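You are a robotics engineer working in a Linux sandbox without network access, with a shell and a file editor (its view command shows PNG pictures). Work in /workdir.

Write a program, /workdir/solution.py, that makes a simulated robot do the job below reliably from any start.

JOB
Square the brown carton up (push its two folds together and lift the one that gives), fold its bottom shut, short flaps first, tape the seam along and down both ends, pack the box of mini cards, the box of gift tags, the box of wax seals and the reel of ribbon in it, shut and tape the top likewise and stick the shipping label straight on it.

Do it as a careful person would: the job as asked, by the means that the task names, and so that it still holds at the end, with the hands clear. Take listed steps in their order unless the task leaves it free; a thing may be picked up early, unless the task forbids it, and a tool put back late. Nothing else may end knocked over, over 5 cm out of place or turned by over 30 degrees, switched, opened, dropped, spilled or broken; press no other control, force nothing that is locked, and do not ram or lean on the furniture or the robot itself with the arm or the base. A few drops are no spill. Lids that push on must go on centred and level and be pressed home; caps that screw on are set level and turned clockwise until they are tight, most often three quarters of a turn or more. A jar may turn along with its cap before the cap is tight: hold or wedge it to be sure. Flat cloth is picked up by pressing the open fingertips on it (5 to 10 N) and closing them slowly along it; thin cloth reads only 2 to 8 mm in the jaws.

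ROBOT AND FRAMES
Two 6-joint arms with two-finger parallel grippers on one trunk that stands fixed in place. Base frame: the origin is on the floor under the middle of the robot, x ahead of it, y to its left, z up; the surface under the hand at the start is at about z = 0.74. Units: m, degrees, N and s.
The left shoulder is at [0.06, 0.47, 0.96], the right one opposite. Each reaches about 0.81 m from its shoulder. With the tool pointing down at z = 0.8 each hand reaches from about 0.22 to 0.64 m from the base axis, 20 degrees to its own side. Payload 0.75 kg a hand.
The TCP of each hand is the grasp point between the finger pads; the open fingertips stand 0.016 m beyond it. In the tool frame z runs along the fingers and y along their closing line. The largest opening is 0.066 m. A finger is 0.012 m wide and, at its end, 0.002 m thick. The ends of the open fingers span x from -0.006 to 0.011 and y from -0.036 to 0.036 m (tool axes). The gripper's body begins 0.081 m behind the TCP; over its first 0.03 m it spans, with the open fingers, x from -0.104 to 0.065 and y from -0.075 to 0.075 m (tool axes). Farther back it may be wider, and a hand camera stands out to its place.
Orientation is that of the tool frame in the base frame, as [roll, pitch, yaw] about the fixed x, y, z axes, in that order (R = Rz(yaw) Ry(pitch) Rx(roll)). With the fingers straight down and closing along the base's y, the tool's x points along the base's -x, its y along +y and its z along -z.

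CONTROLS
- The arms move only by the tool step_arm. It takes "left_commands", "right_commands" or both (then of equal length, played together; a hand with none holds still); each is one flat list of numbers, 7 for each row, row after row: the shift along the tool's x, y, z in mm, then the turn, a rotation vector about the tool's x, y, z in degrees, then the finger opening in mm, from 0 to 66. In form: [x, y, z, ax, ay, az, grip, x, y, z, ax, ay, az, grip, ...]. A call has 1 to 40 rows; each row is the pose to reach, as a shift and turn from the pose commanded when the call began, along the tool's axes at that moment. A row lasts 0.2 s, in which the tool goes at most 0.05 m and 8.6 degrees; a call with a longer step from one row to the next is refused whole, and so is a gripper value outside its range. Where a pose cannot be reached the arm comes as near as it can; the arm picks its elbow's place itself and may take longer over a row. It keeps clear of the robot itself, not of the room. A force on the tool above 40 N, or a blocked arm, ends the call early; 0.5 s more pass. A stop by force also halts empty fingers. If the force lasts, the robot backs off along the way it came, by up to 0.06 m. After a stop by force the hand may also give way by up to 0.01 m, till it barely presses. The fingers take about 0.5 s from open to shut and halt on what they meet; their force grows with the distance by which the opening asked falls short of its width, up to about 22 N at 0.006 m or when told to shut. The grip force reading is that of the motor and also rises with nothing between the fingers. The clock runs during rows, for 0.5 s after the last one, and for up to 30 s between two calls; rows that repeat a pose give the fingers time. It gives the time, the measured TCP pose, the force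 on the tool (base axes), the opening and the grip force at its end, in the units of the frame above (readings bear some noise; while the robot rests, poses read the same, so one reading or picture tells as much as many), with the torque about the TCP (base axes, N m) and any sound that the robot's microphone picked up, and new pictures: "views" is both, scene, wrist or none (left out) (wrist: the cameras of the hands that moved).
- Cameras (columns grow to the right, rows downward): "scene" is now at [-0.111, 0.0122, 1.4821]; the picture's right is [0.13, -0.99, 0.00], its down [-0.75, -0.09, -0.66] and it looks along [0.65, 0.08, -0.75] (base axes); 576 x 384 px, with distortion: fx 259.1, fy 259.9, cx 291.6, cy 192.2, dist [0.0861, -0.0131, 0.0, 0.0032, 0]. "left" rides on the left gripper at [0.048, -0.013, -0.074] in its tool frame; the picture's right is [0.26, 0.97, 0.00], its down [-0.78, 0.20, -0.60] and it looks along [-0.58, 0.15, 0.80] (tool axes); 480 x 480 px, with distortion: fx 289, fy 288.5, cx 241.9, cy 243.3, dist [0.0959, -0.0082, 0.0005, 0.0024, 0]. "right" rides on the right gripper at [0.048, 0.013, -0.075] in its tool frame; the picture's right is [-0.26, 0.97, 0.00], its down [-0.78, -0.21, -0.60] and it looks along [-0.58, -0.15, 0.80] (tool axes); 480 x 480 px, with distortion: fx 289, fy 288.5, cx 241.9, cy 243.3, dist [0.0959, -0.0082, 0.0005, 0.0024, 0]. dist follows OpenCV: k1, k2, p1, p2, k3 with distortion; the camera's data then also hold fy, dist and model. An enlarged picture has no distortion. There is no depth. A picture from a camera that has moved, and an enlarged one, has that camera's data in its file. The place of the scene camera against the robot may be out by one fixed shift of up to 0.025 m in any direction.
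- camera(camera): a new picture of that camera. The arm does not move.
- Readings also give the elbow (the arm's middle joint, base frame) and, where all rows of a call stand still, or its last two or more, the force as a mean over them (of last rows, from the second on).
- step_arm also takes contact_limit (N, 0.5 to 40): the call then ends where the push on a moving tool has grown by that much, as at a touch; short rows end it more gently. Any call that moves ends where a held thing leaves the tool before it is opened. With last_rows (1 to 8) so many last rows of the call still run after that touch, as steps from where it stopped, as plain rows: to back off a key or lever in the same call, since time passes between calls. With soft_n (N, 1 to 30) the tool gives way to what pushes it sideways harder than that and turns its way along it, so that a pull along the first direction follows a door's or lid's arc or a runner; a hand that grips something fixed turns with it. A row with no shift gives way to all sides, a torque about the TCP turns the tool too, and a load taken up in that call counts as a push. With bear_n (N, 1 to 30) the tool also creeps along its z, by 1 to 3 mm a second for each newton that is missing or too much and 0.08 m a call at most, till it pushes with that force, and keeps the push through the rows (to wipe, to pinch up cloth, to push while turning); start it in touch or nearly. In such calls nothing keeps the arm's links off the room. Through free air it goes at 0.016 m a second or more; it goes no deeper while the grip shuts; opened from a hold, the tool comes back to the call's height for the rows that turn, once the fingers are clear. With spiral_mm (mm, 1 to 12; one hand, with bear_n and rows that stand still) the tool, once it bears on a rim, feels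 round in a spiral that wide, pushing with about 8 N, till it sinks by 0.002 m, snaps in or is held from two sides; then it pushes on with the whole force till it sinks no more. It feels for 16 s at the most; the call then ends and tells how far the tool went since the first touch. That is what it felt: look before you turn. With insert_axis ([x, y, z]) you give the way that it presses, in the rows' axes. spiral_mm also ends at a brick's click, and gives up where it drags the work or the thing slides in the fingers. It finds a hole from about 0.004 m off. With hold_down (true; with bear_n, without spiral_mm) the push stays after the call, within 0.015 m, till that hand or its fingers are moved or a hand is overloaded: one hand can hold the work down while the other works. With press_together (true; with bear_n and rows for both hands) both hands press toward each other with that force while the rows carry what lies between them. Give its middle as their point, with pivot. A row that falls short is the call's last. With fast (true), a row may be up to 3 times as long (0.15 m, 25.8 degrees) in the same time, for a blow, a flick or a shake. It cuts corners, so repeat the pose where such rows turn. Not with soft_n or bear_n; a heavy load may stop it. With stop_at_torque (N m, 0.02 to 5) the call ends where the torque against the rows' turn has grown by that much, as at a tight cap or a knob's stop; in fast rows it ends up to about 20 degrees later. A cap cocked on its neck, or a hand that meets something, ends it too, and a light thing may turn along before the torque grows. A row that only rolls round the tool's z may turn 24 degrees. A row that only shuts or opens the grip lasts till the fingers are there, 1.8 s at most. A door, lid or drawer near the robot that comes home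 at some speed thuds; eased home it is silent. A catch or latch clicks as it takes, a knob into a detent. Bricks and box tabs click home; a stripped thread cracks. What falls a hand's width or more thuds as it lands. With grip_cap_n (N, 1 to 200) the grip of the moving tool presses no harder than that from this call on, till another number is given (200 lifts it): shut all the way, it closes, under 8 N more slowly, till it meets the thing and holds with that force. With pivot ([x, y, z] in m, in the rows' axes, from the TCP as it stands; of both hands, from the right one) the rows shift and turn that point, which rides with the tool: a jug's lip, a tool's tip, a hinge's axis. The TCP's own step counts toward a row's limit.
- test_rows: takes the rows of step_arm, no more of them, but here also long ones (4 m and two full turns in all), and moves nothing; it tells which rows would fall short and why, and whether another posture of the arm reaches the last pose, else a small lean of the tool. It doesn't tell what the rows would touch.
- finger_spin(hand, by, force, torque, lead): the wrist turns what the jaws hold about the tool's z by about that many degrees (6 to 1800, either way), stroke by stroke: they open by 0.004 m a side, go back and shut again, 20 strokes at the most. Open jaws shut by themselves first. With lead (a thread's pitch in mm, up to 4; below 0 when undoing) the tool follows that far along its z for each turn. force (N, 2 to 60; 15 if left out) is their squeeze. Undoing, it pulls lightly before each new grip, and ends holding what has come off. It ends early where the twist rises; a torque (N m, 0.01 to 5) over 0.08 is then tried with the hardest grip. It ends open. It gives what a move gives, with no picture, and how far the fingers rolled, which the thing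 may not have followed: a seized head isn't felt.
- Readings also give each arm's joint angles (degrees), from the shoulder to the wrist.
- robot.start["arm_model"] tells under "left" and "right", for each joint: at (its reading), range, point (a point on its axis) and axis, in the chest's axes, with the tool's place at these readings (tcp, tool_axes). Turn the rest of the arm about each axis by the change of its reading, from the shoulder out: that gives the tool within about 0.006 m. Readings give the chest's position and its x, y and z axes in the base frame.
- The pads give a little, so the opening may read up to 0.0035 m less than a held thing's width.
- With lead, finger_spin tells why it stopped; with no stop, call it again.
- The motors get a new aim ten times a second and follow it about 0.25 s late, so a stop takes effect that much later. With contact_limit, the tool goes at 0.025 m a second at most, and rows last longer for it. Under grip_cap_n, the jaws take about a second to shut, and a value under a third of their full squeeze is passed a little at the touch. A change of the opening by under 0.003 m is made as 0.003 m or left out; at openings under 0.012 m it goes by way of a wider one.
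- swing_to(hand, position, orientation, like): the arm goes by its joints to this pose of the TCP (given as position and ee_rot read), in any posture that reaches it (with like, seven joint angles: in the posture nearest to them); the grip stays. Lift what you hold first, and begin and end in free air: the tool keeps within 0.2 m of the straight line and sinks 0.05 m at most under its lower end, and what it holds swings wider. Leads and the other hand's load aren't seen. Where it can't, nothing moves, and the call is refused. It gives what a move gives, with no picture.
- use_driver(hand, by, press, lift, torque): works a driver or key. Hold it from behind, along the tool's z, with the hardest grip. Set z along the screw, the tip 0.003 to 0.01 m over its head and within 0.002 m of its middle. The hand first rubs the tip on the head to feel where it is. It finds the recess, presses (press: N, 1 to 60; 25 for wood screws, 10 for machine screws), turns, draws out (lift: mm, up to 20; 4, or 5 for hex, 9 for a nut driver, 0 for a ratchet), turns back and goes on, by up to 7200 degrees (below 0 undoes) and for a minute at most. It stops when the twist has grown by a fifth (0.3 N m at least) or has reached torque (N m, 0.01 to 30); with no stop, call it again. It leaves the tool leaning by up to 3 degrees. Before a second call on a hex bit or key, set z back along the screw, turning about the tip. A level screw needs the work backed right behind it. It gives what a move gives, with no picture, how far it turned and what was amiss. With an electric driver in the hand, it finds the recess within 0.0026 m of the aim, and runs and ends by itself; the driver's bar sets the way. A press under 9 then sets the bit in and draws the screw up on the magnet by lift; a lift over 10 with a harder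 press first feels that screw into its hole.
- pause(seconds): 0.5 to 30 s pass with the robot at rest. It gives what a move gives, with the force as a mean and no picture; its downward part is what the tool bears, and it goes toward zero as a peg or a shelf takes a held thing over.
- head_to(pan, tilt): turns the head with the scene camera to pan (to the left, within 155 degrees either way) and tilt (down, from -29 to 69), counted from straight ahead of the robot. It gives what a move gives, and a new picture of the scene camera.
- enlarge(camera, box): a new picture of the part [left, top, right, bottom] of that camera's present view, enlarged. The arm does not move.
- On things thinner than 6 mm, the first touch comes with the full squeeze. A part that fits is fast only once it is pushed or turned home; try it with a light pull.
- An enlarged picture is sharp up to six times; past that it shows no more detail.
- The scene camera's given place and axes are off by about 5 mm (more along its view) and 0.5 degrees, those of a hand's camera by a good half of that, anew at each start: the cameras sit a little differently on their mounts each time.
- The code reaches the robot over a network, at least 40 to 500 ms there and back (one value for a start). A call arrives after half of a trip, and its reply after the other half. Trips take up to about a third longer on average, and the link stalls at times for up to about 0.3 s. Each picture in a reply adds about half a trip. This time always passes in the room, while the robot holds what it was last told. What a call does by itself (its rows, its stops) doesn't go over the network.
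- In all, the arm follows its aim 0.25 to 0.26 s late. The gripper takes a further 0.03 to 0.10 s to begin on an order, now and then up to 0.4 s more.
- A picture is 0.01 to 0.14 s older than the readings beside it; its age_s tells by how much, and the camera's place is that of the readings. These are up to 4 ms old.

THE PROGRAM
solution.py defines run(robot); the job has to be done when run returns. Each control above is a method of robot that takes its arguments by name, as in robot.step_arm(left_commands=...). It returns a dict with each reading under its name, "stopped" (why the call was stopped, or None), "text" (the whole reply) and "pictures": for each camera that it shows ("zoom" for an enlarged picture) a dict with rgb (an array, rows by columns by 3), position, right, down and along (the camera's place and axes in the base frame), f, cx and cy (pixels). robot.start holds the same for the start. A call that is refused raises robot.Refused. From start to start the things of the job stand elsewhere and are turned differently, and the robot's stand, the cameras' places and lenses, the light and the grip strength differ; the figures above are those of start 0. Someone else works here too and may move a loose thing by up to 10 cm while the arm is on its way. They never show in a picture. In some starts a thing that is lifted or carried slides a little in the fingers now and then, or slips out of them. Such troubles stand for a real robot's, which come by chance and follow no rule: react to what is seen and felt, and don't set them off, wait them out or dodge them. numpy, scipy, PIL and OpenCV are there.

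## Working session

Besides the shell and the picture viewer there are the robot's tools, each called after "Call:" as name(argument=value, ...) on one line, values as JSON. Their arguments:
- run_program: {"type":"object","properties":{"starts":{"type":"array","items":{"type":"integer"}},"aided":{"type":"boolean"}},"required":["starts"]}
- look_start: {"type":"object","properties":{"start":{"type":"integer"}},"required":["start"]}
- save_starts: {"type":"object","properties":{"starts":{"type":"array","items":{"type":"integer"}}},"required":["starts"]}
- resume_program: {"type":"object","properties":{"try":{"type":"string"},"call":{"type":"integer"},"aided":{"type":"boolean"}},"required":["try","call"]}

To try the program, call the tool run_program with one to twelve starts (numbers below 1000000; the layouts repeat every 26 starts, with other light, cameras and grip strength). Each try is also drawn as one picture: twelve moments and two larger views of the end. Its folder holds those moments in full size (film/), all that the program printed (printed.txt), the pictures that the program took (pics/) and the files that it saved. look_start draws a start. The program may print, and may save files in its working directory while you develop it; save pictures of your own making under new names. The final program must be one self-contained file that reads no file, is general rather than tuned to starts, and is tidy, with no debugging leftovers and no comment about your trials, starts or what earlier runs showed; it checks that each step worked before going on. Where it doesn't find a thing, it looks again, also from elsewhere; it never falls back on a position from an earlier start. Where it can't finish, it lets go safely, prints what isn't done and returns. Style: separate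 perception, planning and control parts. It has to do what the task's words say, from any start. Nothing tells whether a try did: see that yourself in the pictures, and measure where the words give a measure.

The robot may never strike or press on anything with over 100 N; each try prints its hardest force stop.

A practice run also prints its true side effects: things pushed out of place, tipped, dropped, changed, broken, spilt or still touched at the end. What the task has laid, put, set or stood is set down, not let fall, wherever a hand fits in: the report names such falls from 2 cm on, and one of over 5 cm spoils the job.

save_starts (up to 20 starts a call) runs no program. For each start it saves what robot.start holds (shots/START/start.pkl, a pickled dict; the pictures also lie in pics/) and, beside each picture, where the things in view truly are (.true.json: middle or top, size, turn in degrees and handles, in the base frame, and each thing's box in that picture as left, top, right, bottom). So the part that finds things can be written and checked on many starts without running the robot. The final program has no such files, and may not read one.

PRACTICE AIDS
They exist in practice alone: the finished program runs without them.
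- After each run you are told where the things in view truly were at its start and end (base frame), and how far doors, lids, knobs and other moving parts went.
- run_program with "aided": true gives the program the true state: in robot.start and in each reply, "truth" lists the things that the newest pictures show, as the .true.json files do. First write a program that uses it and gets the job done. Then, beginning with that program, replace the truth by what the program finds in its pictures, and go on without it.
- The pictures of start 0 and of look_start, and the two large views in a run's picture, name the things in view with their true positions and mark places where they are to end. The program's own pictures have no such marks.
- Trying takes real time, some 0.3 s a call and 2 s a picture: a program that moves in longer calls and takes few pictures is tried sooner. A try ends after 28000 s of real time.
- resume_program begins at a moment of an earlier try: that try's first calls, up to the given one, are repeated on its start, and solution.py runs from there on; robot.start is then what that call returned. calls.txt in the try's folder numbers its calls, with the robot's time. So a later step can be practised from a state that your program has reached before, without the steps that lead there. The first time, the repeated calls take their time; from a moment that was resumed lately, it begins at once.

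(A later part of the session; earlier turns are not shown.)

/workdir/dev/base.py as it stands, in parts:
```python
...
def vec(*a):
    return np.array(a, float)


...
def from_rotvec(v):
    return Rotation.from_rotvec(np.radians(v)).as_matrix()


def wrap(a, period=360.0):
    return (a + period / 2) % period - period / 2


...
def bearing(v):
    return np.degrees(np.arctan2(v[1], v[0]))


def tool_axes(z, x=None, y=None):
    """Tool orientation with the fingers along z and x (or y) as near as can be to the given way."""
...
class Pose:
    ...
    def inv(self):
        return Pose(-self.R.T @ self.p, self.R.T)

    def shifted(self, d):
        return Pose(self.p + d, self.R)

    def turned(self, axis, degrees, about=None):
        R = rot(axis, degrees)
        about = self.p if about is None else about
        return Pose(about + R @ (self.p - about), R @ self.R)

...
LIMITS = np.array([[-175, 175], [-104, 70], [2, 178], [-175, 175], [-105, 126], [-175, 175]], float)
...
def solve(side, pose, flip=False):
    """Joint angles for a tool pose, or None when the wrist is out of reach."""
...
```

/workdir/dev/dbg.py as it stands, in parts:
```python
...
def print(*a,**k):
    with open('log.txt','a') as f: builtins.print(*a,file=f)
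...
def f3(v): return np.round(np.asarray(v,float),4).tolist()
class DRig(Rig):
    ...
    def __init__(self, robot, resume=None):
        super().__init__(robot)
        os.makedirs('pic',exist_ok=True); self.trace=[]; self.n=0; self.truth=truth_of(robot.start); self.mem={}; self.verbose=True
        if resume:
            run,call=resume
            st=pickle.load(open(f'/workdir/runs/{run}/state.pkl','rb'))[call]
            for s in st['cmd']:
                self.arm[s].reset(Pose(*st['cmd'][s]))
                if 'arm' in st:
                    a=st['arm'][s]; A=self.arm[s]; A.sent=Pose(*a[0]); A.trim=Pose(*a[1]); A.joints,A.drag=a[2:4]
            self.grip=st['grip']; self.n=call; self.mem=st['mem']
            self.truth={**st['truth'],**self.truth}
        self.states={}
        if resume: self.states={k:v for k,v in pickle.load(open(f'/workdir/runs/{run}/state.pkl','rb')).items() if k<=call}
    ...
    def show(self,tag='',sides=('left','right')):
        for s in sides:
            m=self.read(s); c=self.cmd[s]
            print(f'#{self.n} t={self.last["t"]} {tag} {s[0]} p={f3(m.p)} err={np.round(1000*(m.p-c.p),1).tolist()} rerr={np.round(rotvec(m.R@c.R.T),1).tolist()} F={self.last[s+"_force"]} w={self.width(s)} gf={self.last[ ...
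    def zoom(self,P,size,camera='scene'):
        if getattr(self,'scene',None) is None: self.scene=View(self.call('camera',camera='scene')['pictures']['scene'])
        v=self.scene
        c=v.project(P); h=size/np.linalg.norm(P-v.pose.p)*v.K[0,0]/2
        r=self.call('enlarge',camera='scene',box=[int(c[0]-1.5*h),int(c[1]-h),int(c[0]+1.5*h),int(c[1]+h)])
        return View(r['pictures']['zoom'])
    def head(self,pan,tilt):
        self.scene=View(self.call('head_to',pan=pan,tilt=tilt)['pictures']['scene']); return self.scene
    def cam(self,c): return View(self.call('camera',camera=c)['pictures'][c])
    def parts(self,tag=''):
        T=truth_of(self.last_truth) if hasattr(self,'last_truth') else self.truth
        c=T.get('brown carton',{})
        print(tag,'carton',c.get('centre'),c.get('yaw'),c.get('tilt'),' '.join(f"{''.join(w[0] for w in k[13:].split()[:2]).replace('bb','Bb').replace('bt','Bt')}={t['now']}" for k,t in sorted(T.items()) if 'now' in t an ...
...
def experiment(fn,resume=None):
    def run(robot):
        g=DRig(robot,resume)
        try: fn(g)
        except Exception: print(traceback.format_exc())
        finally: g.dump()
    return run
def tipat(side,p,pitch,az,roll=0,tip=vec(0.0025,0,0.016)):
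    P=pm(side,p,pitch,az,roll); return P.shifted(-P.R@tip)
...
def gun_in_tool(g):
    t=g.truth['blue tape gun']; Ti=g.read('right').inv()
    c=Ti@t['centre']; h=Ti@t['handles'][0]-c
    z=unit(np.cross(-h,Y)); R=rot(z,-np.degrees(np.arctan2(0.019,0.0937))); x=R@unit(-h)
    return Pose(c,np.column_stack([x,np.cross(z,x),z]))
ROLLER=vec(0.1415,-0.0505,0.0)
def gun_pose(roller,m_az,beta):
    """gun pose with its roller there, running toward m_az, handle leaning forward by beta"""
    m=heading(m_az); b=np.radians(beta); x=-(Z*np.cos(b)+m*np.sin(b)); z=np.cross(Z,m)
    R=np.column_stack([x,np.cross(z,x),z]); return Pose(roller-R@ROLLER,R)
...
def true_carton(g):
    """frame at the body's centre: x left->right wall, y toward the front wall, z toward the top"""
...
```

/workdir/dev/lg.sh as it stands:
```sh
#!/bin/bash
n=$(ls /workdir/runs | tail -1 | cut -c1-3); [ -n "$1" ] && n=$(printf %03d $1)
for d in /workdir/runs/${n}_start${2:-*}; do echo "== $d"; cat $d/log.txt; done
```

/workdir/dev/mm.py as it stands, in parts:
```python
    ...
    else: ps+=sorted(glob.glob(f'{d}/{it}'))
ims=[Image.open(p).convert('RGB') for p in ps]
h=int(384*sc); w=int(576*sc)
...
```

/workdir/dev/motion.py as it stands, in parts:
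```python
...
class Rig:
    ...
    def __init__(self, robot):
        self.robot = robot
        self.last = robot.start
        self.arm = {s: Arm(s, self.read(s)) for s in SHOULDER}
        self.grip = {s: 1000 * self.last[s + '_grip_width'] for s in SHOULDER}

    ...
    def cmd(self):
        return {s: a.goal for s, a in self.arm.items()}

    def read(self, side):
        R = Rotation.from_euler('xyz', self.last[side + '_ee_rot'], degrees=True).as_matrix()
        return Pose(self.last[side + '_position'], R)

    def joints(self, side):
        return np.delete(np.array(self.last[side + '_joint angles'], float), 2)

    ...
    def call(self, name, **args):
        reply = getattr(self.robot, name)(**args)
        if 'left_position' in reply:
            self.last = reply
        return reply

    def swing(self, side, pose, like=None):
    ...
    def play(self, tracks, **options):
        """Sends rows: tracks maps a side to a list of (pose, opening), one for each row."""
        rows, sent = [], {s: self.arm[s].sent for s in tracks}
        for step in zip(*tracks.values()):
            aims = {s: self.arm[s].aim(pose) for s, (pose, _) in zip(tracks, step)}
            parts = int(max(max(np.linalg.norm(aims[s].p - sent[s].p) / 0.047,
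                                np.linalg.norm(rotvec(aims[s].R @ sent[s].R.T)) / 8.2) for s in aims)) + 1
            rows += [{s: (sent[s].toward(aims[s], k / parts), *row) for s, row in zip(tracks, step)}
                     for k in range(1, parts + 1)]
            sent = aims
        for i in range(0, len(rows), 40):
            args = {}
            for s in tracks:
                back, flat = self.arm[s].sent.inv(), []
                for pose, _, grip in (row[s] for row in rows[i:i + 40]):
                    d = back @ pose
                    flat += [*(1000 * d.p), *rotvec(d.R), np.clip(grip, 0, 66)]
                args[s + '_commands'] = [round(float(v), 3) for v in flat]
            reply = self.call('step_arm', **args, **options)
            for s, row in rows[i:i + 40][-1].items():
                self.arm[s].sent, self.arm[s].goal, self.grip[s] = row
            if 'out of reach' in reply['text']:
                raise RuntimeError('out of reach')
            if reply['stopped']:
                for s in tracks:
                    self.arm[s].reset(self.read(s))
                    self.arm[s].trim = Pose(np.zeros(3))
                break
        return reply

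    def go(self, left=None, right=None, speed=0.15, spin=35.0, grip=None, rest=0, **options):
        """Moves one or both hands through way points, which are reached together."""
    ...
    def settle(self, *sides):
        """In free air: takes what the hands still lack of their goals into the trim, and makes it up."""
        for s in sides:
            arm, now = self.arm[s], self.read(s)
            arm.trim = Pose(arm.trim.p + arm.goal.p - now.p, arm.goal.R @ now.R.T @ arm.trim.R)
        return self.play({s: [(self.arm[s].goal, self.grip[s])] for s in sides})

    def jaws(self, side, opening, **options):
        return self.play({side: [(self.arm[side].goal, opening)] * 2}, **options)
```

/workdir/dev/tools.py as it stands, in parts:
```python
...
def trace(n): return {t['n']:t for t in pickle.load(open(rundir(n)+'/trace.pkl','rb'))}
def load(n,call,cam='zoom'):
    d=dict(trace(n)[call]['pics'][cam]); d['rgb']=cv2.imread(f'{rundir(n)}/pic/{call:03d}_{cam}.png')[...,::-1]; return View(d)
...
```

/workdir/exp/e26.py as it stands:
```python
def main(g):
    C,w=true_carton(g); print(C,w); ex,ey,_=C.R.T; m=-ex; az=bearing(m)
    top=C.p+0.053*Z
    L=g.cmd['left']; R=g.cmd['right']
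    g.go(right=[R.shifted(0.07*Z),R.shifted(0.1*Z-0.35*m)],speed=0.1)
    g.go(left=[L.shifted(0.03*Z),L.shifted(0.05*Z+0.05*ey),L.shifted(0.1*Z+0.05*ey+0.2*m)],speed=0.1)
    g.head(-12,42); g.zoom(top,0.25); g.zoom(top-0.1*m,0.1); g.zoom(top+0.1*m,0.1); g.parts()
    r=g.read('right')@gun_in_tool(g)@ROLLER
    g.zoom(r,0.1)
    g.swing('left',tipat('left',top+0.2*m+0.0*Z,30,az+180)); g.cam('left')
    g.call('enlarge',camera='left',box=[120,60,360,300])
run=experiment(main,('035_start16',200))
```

View /workdir/out/m.png

```bash
cd /workdir; cat > dev/dry.py <<'E'
#!/usr/bin/env python3
"""dry.py run_dir call : kinematic dry run of solution.py from that moment (truth frozen); reports reach problems and exceptions"""
import sys,os,pickle,importlib.util,tempfile,numpy as np
from scipy.spatial.transform import Rotation
spec=importlib.util.spec_from_file_location('sol','/workdir/solution.py'); S=importlib.util.module_from_spec(spec); spec.loader.exec_module(S)
def find(run,call):
    while True:
        tr={t['n']:t for t in pickle.load(open(f'/workdir/runs/{run}/trace.pkl','rb'))}
        return tr,tr[call]
class Fake:
    class Refused(Exception): pass
    def __init__(s,run,call):
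        if call:
            tr,t=find(run,call); s.start=dict(t['reply']); st=pickle.load(open(f'/workdir/runs/{run}/state.pkl','rb'))[call]
            for k in range(call,0,-1):
                if k in tr and 'left_position' in tr[k]['reply']: s.start={**tr[k]['reply'],**s.start}; break
            s.truth=list(st['truth'].values()); s.P={k:S.Pose(*st['arm'][k][0]) for k in ('left','right')}
        else:
            s.start=pickle.load(open(f'/workdir/shots/{run}/start.pkl','rb')); s.truth=s.start.get('truth') or []
            s.P={k:S.Pose(s.start[k+'_position'],Rotation.from_euler('xyz',s.start[k+'_ee_rot'],degrees=True).as_matrix()) for k in ('left','right')}
        s.r=dict(s.start); s.n=call; s.q={k:np.delete(np.array(s.start[k+'_joint angles'],float),2) for k in s.P}
    def pic(s): return dict(rgb=np.zeros((384,576,3),np.uint8),position=[-0.11,0.01,1.48],right=[0,-1,0],down=[-.75,0,-.66],along=[.66,0,-.75],f=260,cx=288,cy=192)
    def reply(s,pics=()):
        s.n+=1
        for k,P in s.P.items():
            s.r[k+'_position']=list(P.p); s.r[k+'_ee_rot']=list(Rotation.from_matrix(P.R).as_euler('xyz',degrees=True)); s.r[k+'_joint angles']=list(np.insert(s.q[k],2,0))
        s.r.update(text='',stopped=None,pictures={c:s.pic() for c in pics},truth=s.truth); return dict(s.r)
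    def ik(s,k,P,tag,like=None):
        qs=[q for q in (S.solve(k,P),S.solve(k,P,True)) if q is not None]
        if not qs: print('DRY',s.n+1,k,tag,'unreachable',P); return False
        ref=s.q[k] if like is None else like
        q=min(qs,key=lambda q:np.abs(S.wrap(q-ref)).sum())
        if like is None: q=ref+S.wrap(q-ref)
        s.q[k]=q
        if (q<S.LIMITS[:,0]).any() or (q>S.LIMITS[:,1]).any(): print('DRY',s.n+1,k,tag,'limit',q.round()); return False
        return True
    def step_arm(s,**a):
        for k in s.P:
            rows=np.array(a.get(k+'_commands',[])).reshape(-1,7); P0=s.P[k]; ok=True
            for i,r in enumerate(rows):
                s.P[k]=P0@S.Pose(r[:3]/1000,S.from_rotvec(r[3:6]))
                if ok: ok=s.ik(k,s.P[k],f'row {i}')
            if len(rows): s.r[k+'_grip_width']=rows[-1][6]/1000
            s.r['t']+=0.1*len(rows)
        return s.reply()
    def swing_to(s,hand,position,orientation,like=None):
        s.P[hand]=S.Pose(position,Rotation.from_euler('xyz',orientation,degrees=True).as_matrix()); s.ik(hand,s.P[hand],'swing',np.delete(np.array(like),2)); return s.reply()
    def camera(s,camera): return s.reply([camera])
    def enlarge(s,camera,box): return s.reply(['zoom'])
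    def head_to(s,pan,tilt): return s.reply(['scene'])
    def pause(s,seconds): return s.reply()
os.chdir(tempfile.mkdtemp()); S.run(Fake(sys.argv[1],int(sys.argv[2])))
L=open('log.txt').read() if os.path.exists('log.txt') else ''
print(L[L.index('Traceback'):] if 'Traceback' in L else '\n'.join([l for l in L.split('\n') if '!!' in l]+['dry ok']))
E
cat > dev/mk.sh <<'E'
#!/bin/bash
# usage: mk.sh experiment.py  (also dry-runs it when it names a resume point)
cd /workdir; cat dev/base.py dev/motion.py dev/camera.py dev/dbg.py "$@" > solution.py; python3 -m py_compile solution.py
r=$(grep -oP "experiment\(main,\('\K[^']+',\s*\d+" solution.py | tail -1 | tr -d "' " | tr ',' ' '); [ -n "$r" ] && python3 dev/dry.py $r
exit 0
E
sed -i 's/^ims=\[Image.open/if not ps: print("no pictures"); sys.exit()\nims=[Image.open/' dev/mm.py
sed -i "s/g.go(right=\[R.shifted(0.07\*Z),R.shifted(0.1\*Z-0.35\*m)\],speed=0.1)/g.go(right=[R.shifted(0.07*Z),R.shifted(0.07*Z-0.3*m).turned(Z,-20)],speed=0.1)/" exp/e26.py; dev/mk.sh exp/e26.py
```

```text
dry ok
```

Call:
resume_program(try="035_start16", call=200, aided=true)

```text
start 16: the program ran to its end; ended at 293 s after 10 calls; force stops 0; side effects: order gun is still touched; picture: runs/038_start16/film.png
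truly, at the start (base frame, m): brown carton middle [0.44, 0.0, 0.741], turned -90.0 degrees; box of mini cards middle [0.299, 0.243, 0.757], turned -88.0 degrees; brown carton inside top [0.395, 0.0, 0.813], turned -90.0 degrees; box of gift tags middle [0.345, 0.384, 0.754], turned -103.0 degrees; box of wax seals middle [0.606, 0.231, 0.755], turned -131.0 degrees; reel of ribbon middle [0.492, 0.278, 0.754], turned -41.0 degrees; shipping label middle [0.648, -0.27, 0.815], turned -90.0 degrees; brown carton back bottom flap middle [0.355, -0.14, 0.75], turned to 0.0 degrees (shut 90.0, open 0.0); brown carton front bottom flap middle [0.355, 0.0, 0.741], turned to 0.0 degrees (shut 90.0, open 0.0); brown carton back wall middle [0.44, -0.14, 0.75], turned to 178.0 degrees (shut 90.0, open 0.0); brown carton left bottom flap middle [0.358, 0.03, 0.747], turned to 0.0 degrees (shut 90.0, open 0.0); brown carton left wall middle [0.44, 0.03, 0.747], turned to 2.0 degrees (shut 90.0, open 0.0); brown carton back top flap middle [0.525, -0.14, 0.75], turned to 0.0 degrees (shut 90.0, open 0.0); brown carton front top flap middle [0.525, 0.0, 0.741], turned to 0.0 degrees (shut 90.0, open 0.0); brown carton left top flap middle [0.522, 0.03, 0.747], turned to 0.0 degrees (shut 90.0, open 0.0); blue tape gun middle [0.474, -0.416, 0.769], turned 10.0 degrees
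truly, at the end (base frame, m): brown carton middle [0.335, -0.129, 0.86], turned -73.0 degrees; box of mini cards middle [0.299, 0.243, 0.757], turned -88.0 degrees; brown carton inside top [0.403, -0.109, 0.905], turned -73.0 degrees; box of gift tags middle [0.345, 0.384, 0.754], turned -103.0 degrees; box of wax seals middle [0.606, 0.231, 0.755], turned -131.0 degrees; reel of ribbon middle [0.493, 0.297, 0.754], turned -41.0 degrees; shipping label middle [0.648, -0.27, 0.815], turned -90.0 degrees; brown carton left wall middle [0.375, -0.014, 0.86], turned to 87.3 degrees (shut 90.0, open 0.0); blue tape gun middle [0.454, -0.302, 1.118], turned 142.0 degrees; brown carton left bottom flap middle [0.384, -0.048, 0.902], turned to 98.0 degrees (shut 90.0, open 0.0); brown carton left top flap middle [0.375, -0.014, 0.778], turned to -0.0 degrees (shut 90.0, open 0.0); brown carton front bottom flap middle [0.369, -0.119, 0.91], turned to 90.5 degrees (shut 90.0, open 0.0); brown carton back bottom flap middle [0.44, -0.104, 0.91], turned to 90.2 degrees (shut 90.0, open 0.0); brown carton back wall middle [0.474, -0.094, 0.86], turned to 92.7 degrees (shut 90.0, open 0.0); brown carton front top flap middle [0.336, -0.129, 0.775], turned to 1.9 degrees (shut 90.0, open 0.0); brown carton back top flap middle [0.474, -0.094, 0.775], turned to -0.7 degrees (shut 90.0, open 0.0)
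truly, parts that move: brown carton back bottom flap turns from 90 (shut) to 0 (open) degrees: 0 at the start, 0 to 90.3 on the way, 90.2 at the end; brown carton front bottom flap turns from 90 (shut) to 0 (open) degrees: 0 at the start, 0 to 90.5 on the way, 90.5 at the end; brown carton back wall turns from 90 (shut) to 0 (open) degrees: 178 at the start, 92.7 to 178 on the way, 92.7 at the end; brown carton left bottom flap turns from 90 (shut) to 0 (open) degrees: 0 at the start, 0 to 98 on the way, 98 at the end; brown carton left wall turns from 90 (shut) to 0 (open) degrees: 2 at the start, 2 to 87.3 on the way, 87.3 at the end; brown carton back top flap turns from 90 (shut) to 0 (open) degrees: 0 at the start, -0.7 to 0 on the way, -0.7 at the end; brown carton front top flap turns from 90 (shut) to 0 (open) degrees: 0 at the start, 0 to 3.2 on the way, 1.9 at the end; brown carton left top flap turns from 90 (shut) to 0 (open) degrees: 0 at the start, 0 to 0 on the way, -0 at the end
```

```bash
cd /workdir; dev/lg.sh; dev/mm.py 3 0.9 - L6
```

```text
== /workdir/runs/038_start16
P([ 0.4033 -0.1115  0.86  ] z[-0. -0. -1.] x[ 0.289 -0.957  0.   ]) 87.3
 carton [0.335, -0.129, 0.86] -73.0 90 Bb=90.2 bw=92.7 fb=90.5 lb=98.0 lw=87.3 rb=92.1
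wall 24 s, sim 292.0
/workdir/runs/038_start16 6 (1554, 690)
```

View /workdir/out/m.png

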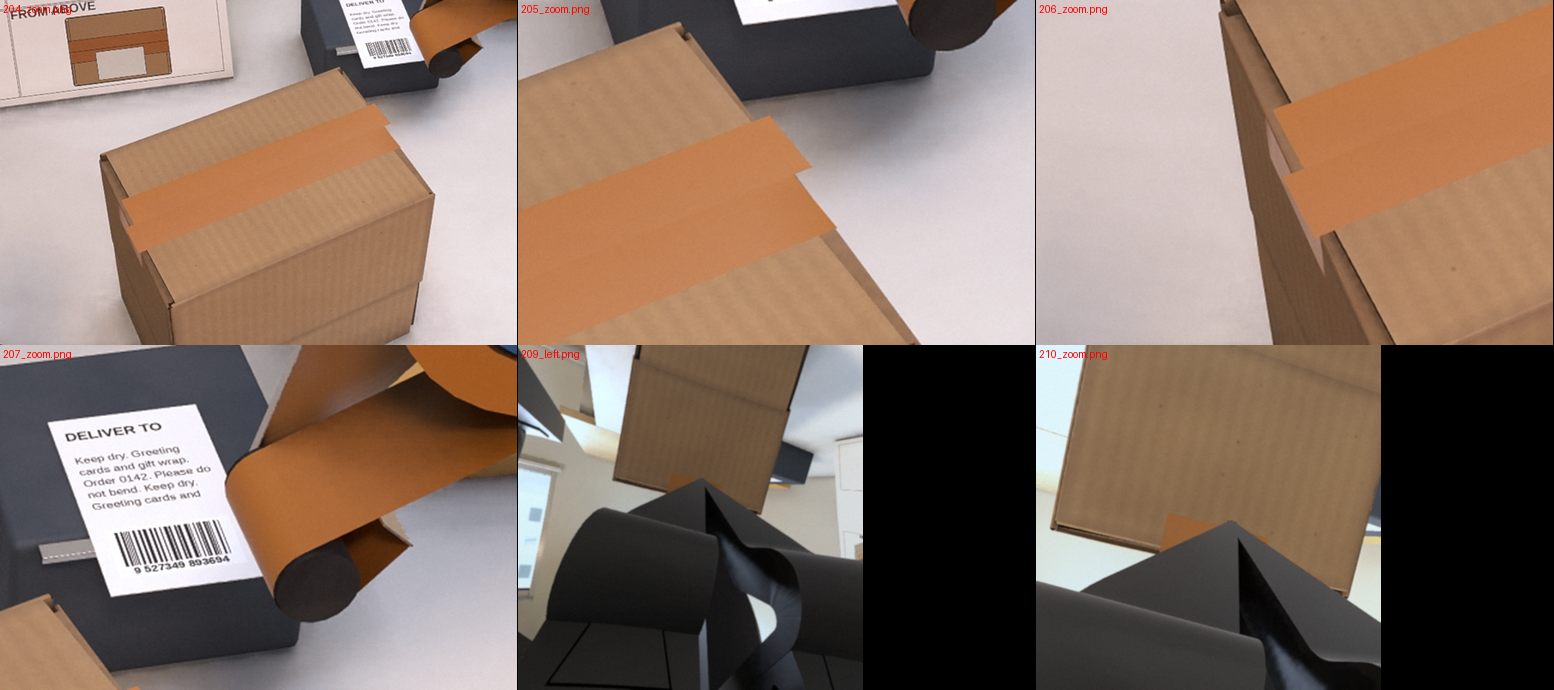

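```bash
cd /workdir; ls runs/038_start16/film; python3 -c "
from PIL import Image
import glob
for p in sorted(glob.glob('runs/038_start16/film/*'))[-3:]: print(p,Image.open(p).size if p.endswith('png') else '')
print(Image.open('runs/038_start16/film.png').size)"
```

```text
00_277s.png
01_277s.png
02_277s.png
03_287s.png
04_287s.png
05_287s.png
06_287s.png
07_287s.png
08_287s.png
09_293s.png
10_293s.png
11_293s.png
runs/038_start16/film/09_293s.png (640, 400)
runs/038_start16/film/10_293s.png (640, 400)
runs/038_start16/film/11_293s.png (640, 400)
(1280, 1000)
```

View /workdir/runs/038_start16/film.png

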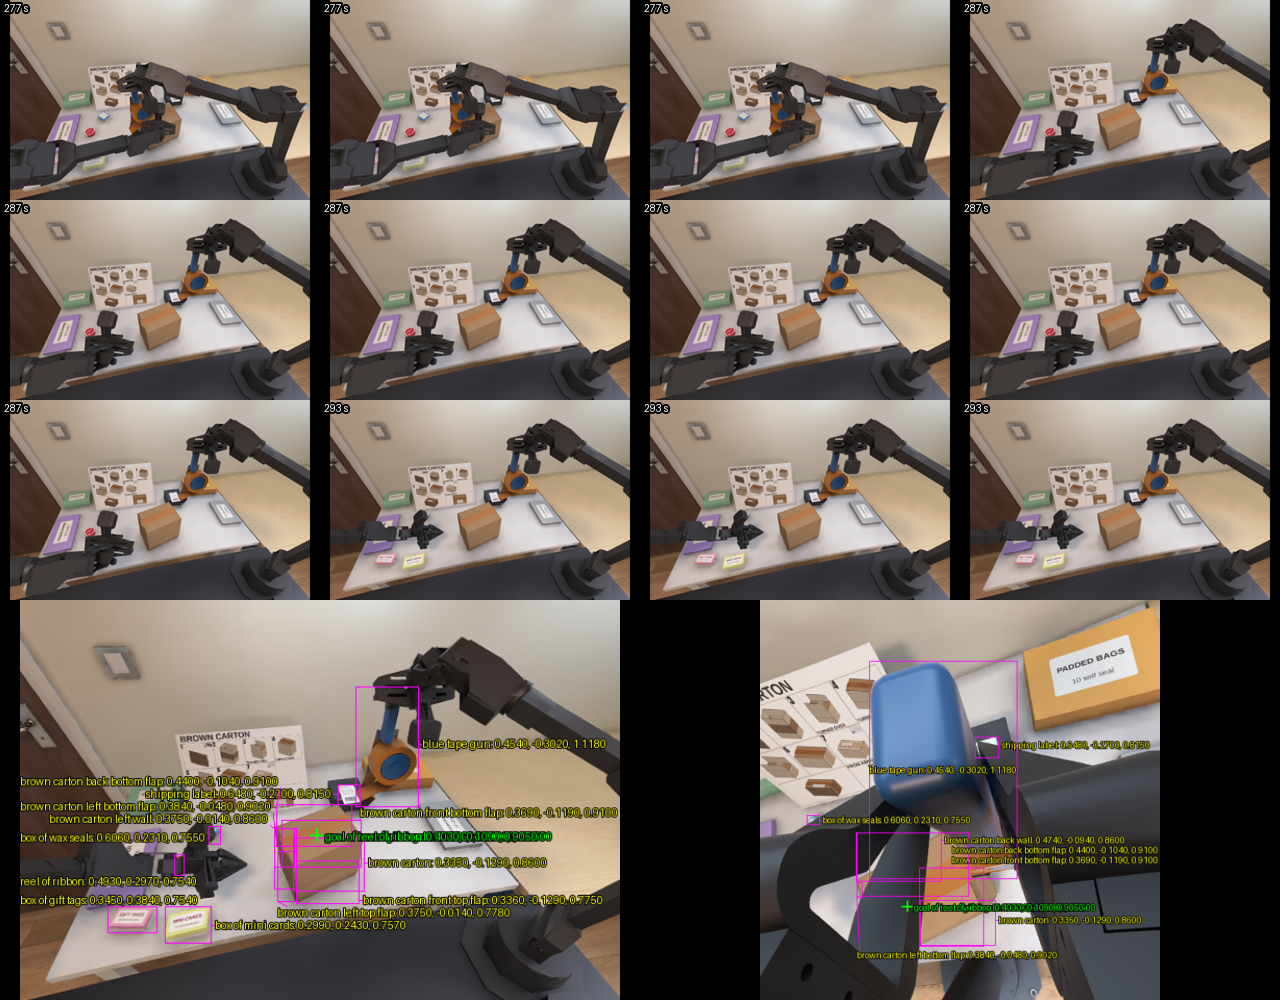

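```bash
cd /workdir
cat > exp/e27.py <<'E'
def main(g):
    g.head(-12,42)
    C,w=true_carton(g); print(C,w); ex,ey,_=C.R.T; m=-ex; az=bearing(m)
    GT=gun_in_tool(g); print(GT)
    top=C.p+0.053*Z
    def look(tag,size=0.3):
        g.zoom(top+0.02*Z-0.1*m,size); g.show(tag,['right'])
        C2,_=true_carton(g)
        G=g.read('right')@gun_in_tool(g); r=G@ROLLER-(C2.p+0.053*Z)
        print('   roller s,lat,h',f3([r@m,r@ey,r[2]]),'beta',round(np.degrees(np.arcsin(-G.R[:,0]@m)),1),'side',round(np.degrees(np.arcsin(G.R[2,2])),1),'carton moved',f3(C2.p-C.p))
    def T(s,h,beta=3): return gun_pose(top+s*m+h*Z+0.008*ey,az,beta)@GT.inv()
    for beta,over in ((3,0.03),(-25,0.012),(-25,0.028),(-50,0.010),(-50,0.022)):
        print('TRIAL',beta,over)
        g.go(right=T(-0.15,-0.075,beta),speed=0.1,spin=25); g.settle('right')
        g.go(right=T(-0.115+over,-0.075,beta),speed=0.04); look('in')
        r=g.go(right=T(-0.115+over,-0.02,beta),speed=0.03); look('up')
        if 'rip' in r['text']: break
        r=g.go(right=T(-0.16,-0.02,beta),speed=0.05)
        if 'rip' in r['text']: break
    g.go(right=T(-0.17,-0.01,beta),speed=0.05); look('off',0.2)
run=experiment(main,('034_start16',165))
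E
dev/mk.sh exp/e27.py
```

```text
DRY 174 right row 3 limit [  15.  -16.  112.   10.   33. -184.]
DRY 175 right row 0 limit [  -3.  -14.  118.   53.   36. -222.]
DRY 176 right row 0 limit [  -1.  -14.  118.   52.   35. -221.]
DRY 178 right row 0 limit [   7.  -16.  118.   45.   30. -210.]
DRY 180 right row 0 limit [   5.  -16.  110.   37.   39. -201.]
DRY 181 right row 0 limit [  -4.  -13.  111.   47.   42. -215.]
DRY 182 right row 0 limit [  -3.  -12.  118.   53.   36. -222.]
DRY 183 right row 0 limit [  -1.  -14.  118.   52.   35. -221.]
DRY 185 right row 0 limit [  10.  -17.  119.   41.   28. -205.]
DRY 187 right row 0 limit [   8.  -17.  110.   34.   37. -197.]
DRY 188 right row 0 limit [  -8.  -11.  110.   51.   45. -218.]
DRY 189 right row 0 limit [ -23.    9.  117.   80.   59. -246.]
DRY 190 right row 0 limit [ -22.    6.  118.   81.   58. -246.]
DRY 192 right row 0 limit [ -17.    2.  122.   84.   54. -245.]
DRY 194 right row 0 limit [ -18.    0.  116.   76.   57. -234.]
DRY 195 right row 0 limit [ -24.    6.  113.   76.   61. -238.]
DRY 196 right row 0 limit [ -23.    9.  116.   80.   59. -246.]
DRY 197 right row 0 limit [ -22.    7.  118.   81.   58. -246.]
DRY 199 right row 0 limit [ -15.    1.  123.   85.   53. -246.]
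DRY 201 right row 0 limit [ -17.   -1.  117.   77.   55. -234.]
DRY 202 right row 0 limit [ -25.    5.  108.   73.   63. -233.]
dry ok
```

```bash
cd /workdir; cat > exp/e27.py <<'E'
def main(g):
    g.head(-12,42)
    C,w=true_carton(g); print(C,w); ex,ey,_=C.R.T; m=-ex; az=bearing(m)
    GT=gun_in_tool(g); print(GT)
    top=C.p+0.053*Z
    def look(tag,size=0.3):
        g.zoom(top+0.02*Z-0.1*m,size); g.show(tag,['right'])
        C2,_=true_carton(g)
        G=g.read('right')@gun_in_tool(g); r=G@ROLLER-(C2.p+0.053*Z)
        print('   roller s,lat,h',f3([r@m,r@ey,r[2]]),'beta',round(np.degrees(np.arcsin(-G.R[:,0]@m)),1),'side',round(np.degrees(np.arcsin(G.R[2,2])),1),'carton moved',f3(C2.p-C.p))
    def T(s,h,beta=3): return gun_pose(top+s*m+h*Z+0.008*ey,az,beta)@GT.inv()
    for beta,over in ((3,0.032),(-10,0.032),(-12,0.05)):
        print('TRIAL',beta,over)
        g.go(right=T(-0.135,-0.05,beta),speed=0.1,spin=25); g.settle('right')
        g.go(right=T(-0.115+over,-0.05,beta),speed=0.04); look('in')
        r=g.go(right=T(-0.115+over,-0.012,beta),speed=0.03); look('up')
        if 'rip' in r['text']: break
        r=g.go(right=T(-0.14,-0.015,beta),speed=0.05); look('back')
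        if 'rip' in r['text']: break
    g.go(right=T(-0.16,0.01,3),speed=0.05); look('off',0.2)
run=experiment(main,('034_start16',165))
E
dev/mk.sh exp/e27.py
```

```text
DRY 181 right row 5 limit [  19.  -17.  104.    3.   40. -176.]
DRY 183 right row 0 limit [  18.  -17.  108.    5.   37. -178.]
DRY 184 right row 0 limit [  17.  -18.  111.    8.   33. -180.]
DRY 185 right row 0 limit [  19.  -18.  111.    6.   33. -177.]
DRY 189 right row 6 limit [  18.  -18.  104.    6.   40. -177.]
DRY 191 right row 0 limit [  19.  -17.  102.    3.   41. -177.]
dry ok
```

```bash
cd /workdir; sed -i 's/((3,0.032),(-10,0.032),(-12,0.05))/((3,0.032),(-5,0.032),(-5,0.055))/; s/T(-0.135,-0.05,beta)/T(-0.13,-0.05,beta)/; s/T(-0.14,-0.015,beta)/T(-0.13,-0.015,beta)/' exp/e27.py; dev/mk.sh exp/e27.py
```

```text
dry ok
```

Call:
resume_program(try="034_start16", call=165, aided=true)

```text
start 16: the program ran to its end; ended at 240 s after 9 calls; force stops 0; side effects: order back bottom is still touched; order front bottom is still touched; order gun is still touched; picture: runs/039_start16/film.png
truly, at the start (base frame, m): brown carton middle [0.44, 0.0, 0.741], turned -90.0 degrees; box of mini cards middle [0.299, 0.243, 0.757], turned -88.0 degrees; brown carton inside top [0.395, 0.0, 0.813], turned -90.0 degrees; box of gift tags middle [0.345, 0.384, 0.754], turned -103.0 degrees; box of wax seals middle [0.606, 0.231, 0.755], turned -131.0 degrees; reel of ribbon middle [0.492, 0.278, 0.754], turned -41.0 degrees; shipping label middle [0.648, -0.27, 0.815], turned -90.0 degrees; brown carton back bottom flap middle [0.355, -0.14, 0.75], turned to 0.0 degrees (shut 90.0, open 0.0); brown carton front bottom flap middle [0.355, 0.0, 0.741], turned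 to 0.0 degrees (shut 90.0, open 0.0); brown carton back wall middle [0.44, -0.14, 0.75], turned to 178.0 degrees (shut 90.0, open 0.0); brown carton left bottom flap middle [0.358, 0.03, 0.747], turned to 0.0 degrees (shut 90.0, open 0.0); brown carton left wall middle [0.44, 0.03, 0.747], turned to 2.0 degrees (shut 90.0, open 0.0); brown carton back top flap middle [0.525, -0.14, 0.75], turned to 0.0 degrees (shut 90.0, open 0.0); brown carton front top flap middle [0.525, 0.0, 0.741], turned to 0.0 degrees (shut 90.0, open 0.0); brown carton left top flap middle [0.522, 0.03, 0.747], turned to 0.0 degrees (shut 90.0, open 0.0); blue tape gun middle [0.474, -0.416, 0.769], turned 10.0 degrees
truly, at the end (base frame, m): brown carton middle [0.336, -0.129, 0.86], turned -73.0 degrees; box of mini cards middle [0.299, 0.243, 0.757], turned -88.0 degrees; brown carton inside top [0.404, -0.108, 0.905], turned -73.0 degrees; box of gift tags middle [0.345, 0.384, 0.754], turned -103.0 degrees; box of wax seals middle [0.606, 0.231, 0.755], turned -131.0 degrees; reel of ribbon middle [0.493, 0.297, 0.754], turned -41.0 degrees; shipping label middle [0.648, -0.27, 0.815], turned -90.0 degrees; brown carton front bottom flap middle [0.37, -0.118, 0.911], turned to 88.7 degrees (shut 90.0, open 0.0); brown carton back bottom flap middle [0.441, -0.104, 0.911], turned to 88.2 degrees (shut 90.0, open 0.0); brown carton left bottom flap middle [0.385, -0.048, 0.903], turned to 96.0 degrees (shut 90.0, open 0.0); brown carton right bottom flap middle [0.426, -0.174, 0.906], turned to 92.1 degrees (shut 90.0, open 0.0); brown carton back wall middle [0.475, -0.094, 0.86], turned to 92.8 degrees (shut 90.0, open 0.0); brown carton left wall middle [0.376, -0.014, 0.86], turned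 to 87.2 degrees (shut 90.0, open 0.0); brown carton right wall middle [0.434, -0.209, 0.86], turned to 87.2 degrees (shut 90.0, open 0.0); blue tape gun middle [0.455, -0.309, 1.06], turned -81.0 degrees; brown carton front top flap middle [0.337, -0.128, 0.775], turned to 1.4 degrees (shut 90.0, open 0.0)
truly, parts that move: brown carton back bottom flap turns from 90 (shut) to 0 (open) degrees: 0 at the start, 0 to 88.2 on the way, 88.2 at the end; brown carton front bottom flap turns from 90 (shut) to 0 (open) degrees: 0 at the start, 0 to 88.7 on the way, 88.7 at the end; brown carton back wall turns from 90 (shut) to 0 (open) degrees: 178 at the start, 92.8 to 178 on the way, 92.8 at the end; brown carton left bottom flap turns from 90 (shut) to 0 (open) degrees: 0 at the start, 0 to 96 on the way, 96 at the end; brown carton left wall turns from 90 (shut) to 0 (open) degrees: 2 at the start, 2 to 87.2 on the way, 87.2 at the end; brown carton back top flap turns from 90 (shut) to 0 (open) degrees: 0 at the start, 0 to 0 on the way, 0 at the end; brown carton front top flap turns from 90 (shut) to 0 (open) degrees: 0 at the start, 0 to 1.4 on the way, 1.4 at the end; brown carton left top flap turns from 90 (shut) to 0 (open) degrees: 0 at the start, 0 to 0 on the way, -0 at the end
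```

```bash
cd /workdir; dev/lg.sh; dev/mm.py 4 0.6 - L8
```

```text
== /workdir/runs/039_start16
P([ 0.4054 -0.1116  0.86  ] z[-0. -0. -1.] x[ 0.289 -0.957  0.   ]) 87.2
P([-0.0842  0.0105  0.0644] z[-0.652  0.    -0.758] x[-0.756 -0.075  0.651])
TRIAL 3 0.032
#170 t=234.7 in r p=[0.4363, -0.2163, 1.1088] err=[3.2, -6.3, -1.8] rerr=[-3.1, -0.6, 1.4] F=[-7.1, -14.2, -10.8] w=0.0219 gf=33.4 q=[45, -7, 102, -37, 48, -141]
   roller s,lat,h [-0.1119, 0.011, -0.0564] beta 8.5 side 0.7 carton moved [0.0, 0.0, 0.0]
  #171 step_arm stopped=None ['heard: rip']
#172 t=237.0 up r p=[0.4362, -0.2147, 1.1449] err=[3.1, -4.7, -3.7] rerr=[-3.0, -0.5, 1.0] F=[-6.5, -13.2, -13.4] w=0.022 gf=33.3 q=[46, -7, 95, -34, 54, -146]
   roller s,lat,h [-0.1109, 0.0101, -0.0194] beta 8.5 side 0.6 carton moved [0.0, 0.0, 0.0]
#174 t=239.8 off r p=[0.4548, -0.2814, 1.164] err=[-0.6, 2.3, -6.6] rerr=[-0.6, 1.2, 0.1] F=[5.0, 6.0, -5.3] w=0.0217 gf=32.9 q=[33, -12, 96, -22, 52, -161]
   roller s,lat,h [-0.1649, 0.0126, 0.0018] beta 4.8 side 1.2 carton moved [0.0, 0.0, 0.0]
wall 23 s, sim 239.8
/workdir/runs/039_start16 4 (1380, 230)
```

```bash
cd /workdir
cat > exp/e28.py <<'E'
def main(g):
    g.head(-12,42)
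    C,w=true_carton(g); print(C,w); ex,ey,_=C.R.T; m=-ex; az=bearing(m)
    GT=Pose(vec(-0.0842,0.0105,0.0644),tool_axes(vec(-0.652,0,-0.758),x=vec(-0.756,-0.075,0.651)))
    top=C.p+0.053*Z
    L=lambda s,h: tipat('left',top+s*m+h*Z,50,az+180)
    def look(tag,size=0.3,pic=True):
        if pic: g.zoom(top+0.02*Z+0.03*m,size)
        g.show(tag,['right'])
        C2,_=true_carton(g)
        G=g.read('right')@gun_in_tool(g); r=G@ROLLER-(C2.p+0.053*Z)
        print('   roller s,lat,h',f3([r@m,r@ey,r[2]]),'beta',round(np.degrees(np.arcsin(-G.R[:,0]@m)),1),'side',round(np.degrees(np.arcsin(G.R[2,2])),1),'carton moved',f3(C2.p-C.p))
    def T(s,h,beta=3): return gun_pose(top+s*m+h*Z+0.0*ey,az,beta)@GT.inv()
    g.go(right=[T(-0.092,0.0),T(-0.10,0.02),T(-0.088,0.002),T(-0.07,0.002)],speed=0.03); look('over')
    g.go(left=[L(0.0,0.04),L(0.1,0.04)],speed=0.08,grip=0)
    L2=lambda s,l,h: tipat('left',top+s*m+l*ey+h*Z,40,az-180+55)
    g.go(left=[L2(0.10,0.12,0.04),L2(0.0,0.12,0.04),L2(0.0,0.055,0.03)]); g.settle('left')
    g.go(left=L2(0.0,0.055,-0.008),speed=0.05); g.show('hold2',['left']); look('hold2')
    g.go(right=[T(0.03,0.002),T(0.09,0.002,25)],speed=0.04,spin=12); look('end')
    g.go(right=[T(0.112,0.002,27),T(0.122,-0.01,27),T(0.095,-0.018,27)],speed=0.03); look('edge')
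    g.go(right=T(0.088,-0.055,27),speed=0.03); look('down')
    for b in (18,10,3):
        r=g.go(right=T(0.092,-0.052,b),speed=0.03,spin=10); look(f'tilt {b}')
        if 'snap' in r['text']: break
    g.go(right=[T(0.14,-0.045,b),T(0.15,0.05,3)],speed=0.05); look('away')
    L=g.cmd['left']; R=g.cmd['right']
    g.go(right=R.shifted(0.05*Z-0.3*m).turned(Z,-20),speed=0.1)
    g.go(left=[L.shifted(0.03*Z),L.shifted(0.05*Z+0.05*ey),L.shifted(0.1*Z+0.05*ey+0.2*m)],speed=0.1)
    g.zoom(top,0.25); g.parts(); g.zoom(vec(0.8,0.05,0.88),0.3)
    g.swing('left',tipat('left',top+0.2*m+0.05*Z,45,az+180)); g.jaws('left',66); g.cam('left')
run=experiment(main,('039_start16',172))
E
dev/mk.sh exp/e28.py
```

```text
dry ok
```

Call:
resume_program(try="039_start16", call=172, aided=true)

```text
start 16: the program ran to its end; ended at 289 s after 29 calls; force stops 0; side effects: order gun is still touched; picture: runs/040_start16/film.png
truly, at the start (base frame, m): brown carton middle [0.44, 0.0, 0.741], turned -90.0 degrees; box of mini cards middle [0.299, 0.243, 0.757], turned -88.0 degrees; brown carton inside top [0.395, 0.0, 0.813], turned -90.0 degrees; box of gift tags middle [0.345, 0.384, 0.754], turned -103.0 degrees; box of wax seals middle [0.606, 0.231, 0.755], turned -131.0 degrees; reel of ribbon middle [0.492, 0.278, 0.754], turned -41.0 degrees; shipping label middle [0.648, -0.27, 0.815], turned -90.0 degrees; brown carton back bottom flap middle [0.355, -0.14, 0.75], turned to 0.0 degrees (shut 90.0, open 0.0); brown carton front bottom flap middle [0.355, 0.0, 0.741], turned to 0.0 degrees (shut 90.0, open 0.0); brown carton back wall middle [0.44, -0.14, 0.75], turned to 178.0 degrees (shut 90.0, open 0.0); brown carton left bottom flap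 middle [0.358, 0.03, 0.747], turned to 0.0 degrees (shut 90.0, open 0.0); brown carton left wall middle [0.44, 0.03, 0.747], turned to 2.0 degrees (shut 90.0, open 0.0); brown carton back top flap middle [0.525, -0.14, 0.75], turned to 0.0 degrees (shut 90.0, open 0.0); brown carton front top flap middle [0.525, 0.0, 0.741], turned to 0.0 degrees (shut 90.0, open 0.0); brown carton left top flap middle [0.522, 0.03, 0.747], turned to 0.0 degrees (shut 90.0, open 0.0); blue tape gun middle [0.474, -0.416, 0.769], turned 10.0 degrees
truly, at the end (base frame, m): brown carton middle [0.287, 0.122, 0.86], turned -74.0 degrees; box of mini cards middle [0.29, 0.277, 0.757], turned -77.0 degrees; box of gift tags middle [0.345, 0.384, 0.754], turned -103.0 degrees; box of wax seals middle [0.606, 0.231, 0.755], turned -131.0 degrees; reel of ribbon middle [0.493, 0.297, 0.754], turned -41.0 degrees; shipping label middle [0.648, -0.27, 0.815], turned -90.0 degrees; brown carton right bottom flap middle [0.376, 0.075, 0.906], turned to 91.7 degrees (shut 90.0, open 0.0); brown carton front bottom flap middle [0.321, 0.132, 0.91], turned to 90.3 degrees (shut 90.0, open 0.0); brown carton back bottom flap middle [0.392, 0.145, 0.91], turned to 90.3 degrees (shut 90.0, open 0.0); brown carton right wall middle [0.384, 0.041, 0.86], turned to 87.3 degrees (shut 90.0, open 0.0); brown carton left bottom flap middle [0.337, 0.202, 0.904], turned to 95.4 degrees (shut 90.0, open 0.0); blue tape gun middle [0.456, -0.292, 1.143], turned -87.0 degrees; brown carton back wall middle [0.426, 0.155, 0.86], turned to 92.6 degrees (shut 90.0, open 0.0); brown carton left wall middle [0.329, 0.236, 0.86], turned to 87.3 degrees (shut 90.0, open 0.0); brown carton right top flap middle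 [0.384, 0.041, 0.778], turned to -0.0 degrees (shut 90.0, open 0.0); brown carton front top flap middle [0.286, 0.122, 0.775], turned to -0.9 degrees (shut 90.0, open 0.0)
truly, parts that move: brown carton back bottom flap turns from 90 (shut) to 0 (open) degrees: 0 at the start, 0 to 90.4 on the way, 90.3 at the end; brown carton front bottom flap turns from 90 (shut) to 0 (open) degrees: 0 at the start, 0 to 90.5 on the way, 90.3 at the end; brown carton back wall turns from 90 (shut) to 0 (open) degrees: 178 at the start, 92.6 to 178 on the way, 92.6 at the end; brown carton left bottom flap turns from 90 (shut) to 0 (open) degrees: 0 at the start, 0 to 96 on the way, 95.4 at the end; brown carton left wall turns from 90 (shut) to 0 (open) degrees: 2 at the start, 2 to 87.4 on the way, 87.3 at the end; brown carton back top flap turns from 90 (shut) to 0 (open) degrees: 0 at the start, 0 to 0 on the way, 0 at the end; brown carton front top flap turns from 90 (shut) to 0 (open) degrees: 0 at the start, -1.3 to 1.6 on the way, -0.9 at the end; brown carton left top flap turns from 90 (shut) to 0 (open) degrees: 0 at the start, 0 to 0 on the way, -0 at the end
```

```bash
cd /workdir; dev/lg.sh; dev/mm.py 4 0.7 - L12
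```

```text
== /workdir/runs/040_start16
P([ 0.4054 -0.1116  0.86  ] z[-0. -0. -1.] x[ 0.289 -0.957  0.   ]) 87.2
  #174 step_arm stopped=None ['heard: rip, rip']
#175 t=242.0 over r p=[0.4419, -0.202, 1.1639] err=[4.9, -6.8, 1.3] rerr=[-3.5, -1.0, 1.3] F=[-6.6, -16.1, -11.0] w=0.0223 gf=32.7 q=[47, -4, 89, -34, 57, -148]
   roller s,lat,h [-0.1122, 0.0008, -0.0015] beta 11.0 side 0.8 carton moved [-0.001, 0.0001, 0.0]
#179 t=251.4 hold2 l p=[0.3419, -0.1237, 0.9197] err=[-0.7, 0.5, 2.5] rerr=[0.0, 0.2, -0.3] F=[-0.6, -3.0, 6.8] w=0.0 gf=25.2 q=[76, 50, 51, -49, 58, 77]
#180 t=251.4 hold2 r p=[0.4371, -0.193, 1.162] err=[0.1, 2.2, -0.6] rerr=[-0.3, 0.2, 0.2] F=[-4.3, -6.5, -7.4] w=0.0217 gf=32.8 q=[48, -4, 88, -33, 57, -144]
   roller s,lat,h [-0.1259, 0.0146, -0.0035] beta 3.7 side 0.2 carton moved [-0.0033, 0.0576, 0.0]
#182 t=259.1 end r p=[0.3549, 0.0231, 1.1332] err=[-8.6, -25.0, -18.5] rerr=[0.7, -0.2, 0.4] F=[1.3, 3.3, 2.3] w=0.0217 gf=32.5 q=[76, 41, 30, -55, 93, -147]
   roller s,lat,h [-0.1156, 0.0304, -0.0256] beta 24.9 side -0.2 carton moved [-0.0371, 0.1792, 0.0]
  #183 step_arm stopped=None ['heard: snap']
#184 t=262.8 edge r p=[0.3486, 0.0343, 1.1099] err=[-11.0, -26.4, -19.1] rerr=[0.3, -0.3, 0.2] F=[4.4, 25.4, 4.6] w=0.0217 gf=32.8 q=[77, 44, 30, -56, 94, -146]
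   roller s,lat,h [-0.1286, 0.0321, -0.0447] beta 27.9 side -0.3 carton moved [-0.0409, 0.1916, 0.0]
#186 t=265.1 down r p=[0.3551, 0.0442, 1.0834] err=[-6.6, -9.8, -8.6] rerr=[-0.2, -0.4, 0.4] F=[-4.9, -14.8, -6.5] w=0.0217 gf=33.5 q=[76, 46, 30, -56, 92, -144]
   roller s,lat,h [-0.1324, 0.0249, -0.0718] beta 27.5 side -0.3 carton moved [-0.0431, 0.2042, 0.0]
#188 t=267.4 tilt 18 r p=[0.3679, 0.0265, 1.0932] err=[-3.5, 4.7, -11.9] rerr=[-1.2, 0.1, 0.2] F=[8.3, 31.9, 4.3] w=0.0217 gf=32.9 q=[74, 37, 44, -51, 84, -136]
   roller s,lat,h [-0.1232, 0.0251, -0.0712] beta 19.3 side 0.8 carton moved [-0.0443, 0.2101, 0.0]
#190 t=269.5 tilt 10 r p=[0.3782, -0.0059, 1.0989] err=[-3.1, 5.2, -10.2] rerr=[-1.2, -0.1, 0.3] F=[8.8, 24.7, 2.0] w=0.0217 gf=33.1 q=[70, 25, 61, -47, 74, -129]
   roller s,lat,h [-0.1212, 0.0265, -0.0696] beta 11.4 side 1.2 carton moved [-0.0443, 0.2101, 0.0]
#192 t=271.6 tilt 3 r p=[0.3882, -0.0368, 1.0999] err=[-1.9, 3.3, -8.7] rerr=[-1.3, -0.0, 0.2] F=[7.9, 21.0, 0.6] w=0.0217 gf=32.9 q=[66, 17, 73, -44, 65, -124]
   roller s,lat,h [-0.1213, 0.0276, -0.0677] beta 4.1 side 1.5 carton moved [-0.0443, 0.2101, 0.0]
#194 t=275.6 away r p=[0.3679, 0.0063, 1.1933] err=[-5.4, -9.1, -17.3] rerr=[-0.4, -0.2, 0.3] F=[9.8, 27.4, 10.5] w=0.0217 gf=33.2 q=[71, 32, 30, -42, 88, -140]
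   roller s,lat,h [-0.1133, 0.0329, 0.0274] beta 3.9 side -0.4 carton moved [-0.0487, 0.2498, 0.0]
 carton [0.287, 0.122, 0.86] -74.0 90 Bb=90.3 bw=92.6 fb=90.3 lb=95.4 lw=87.3 rb=91.7 rw=87.3
wall 94 s, sim 288.6
/workdir/runs/040_start16 12 (1612, 804)
```

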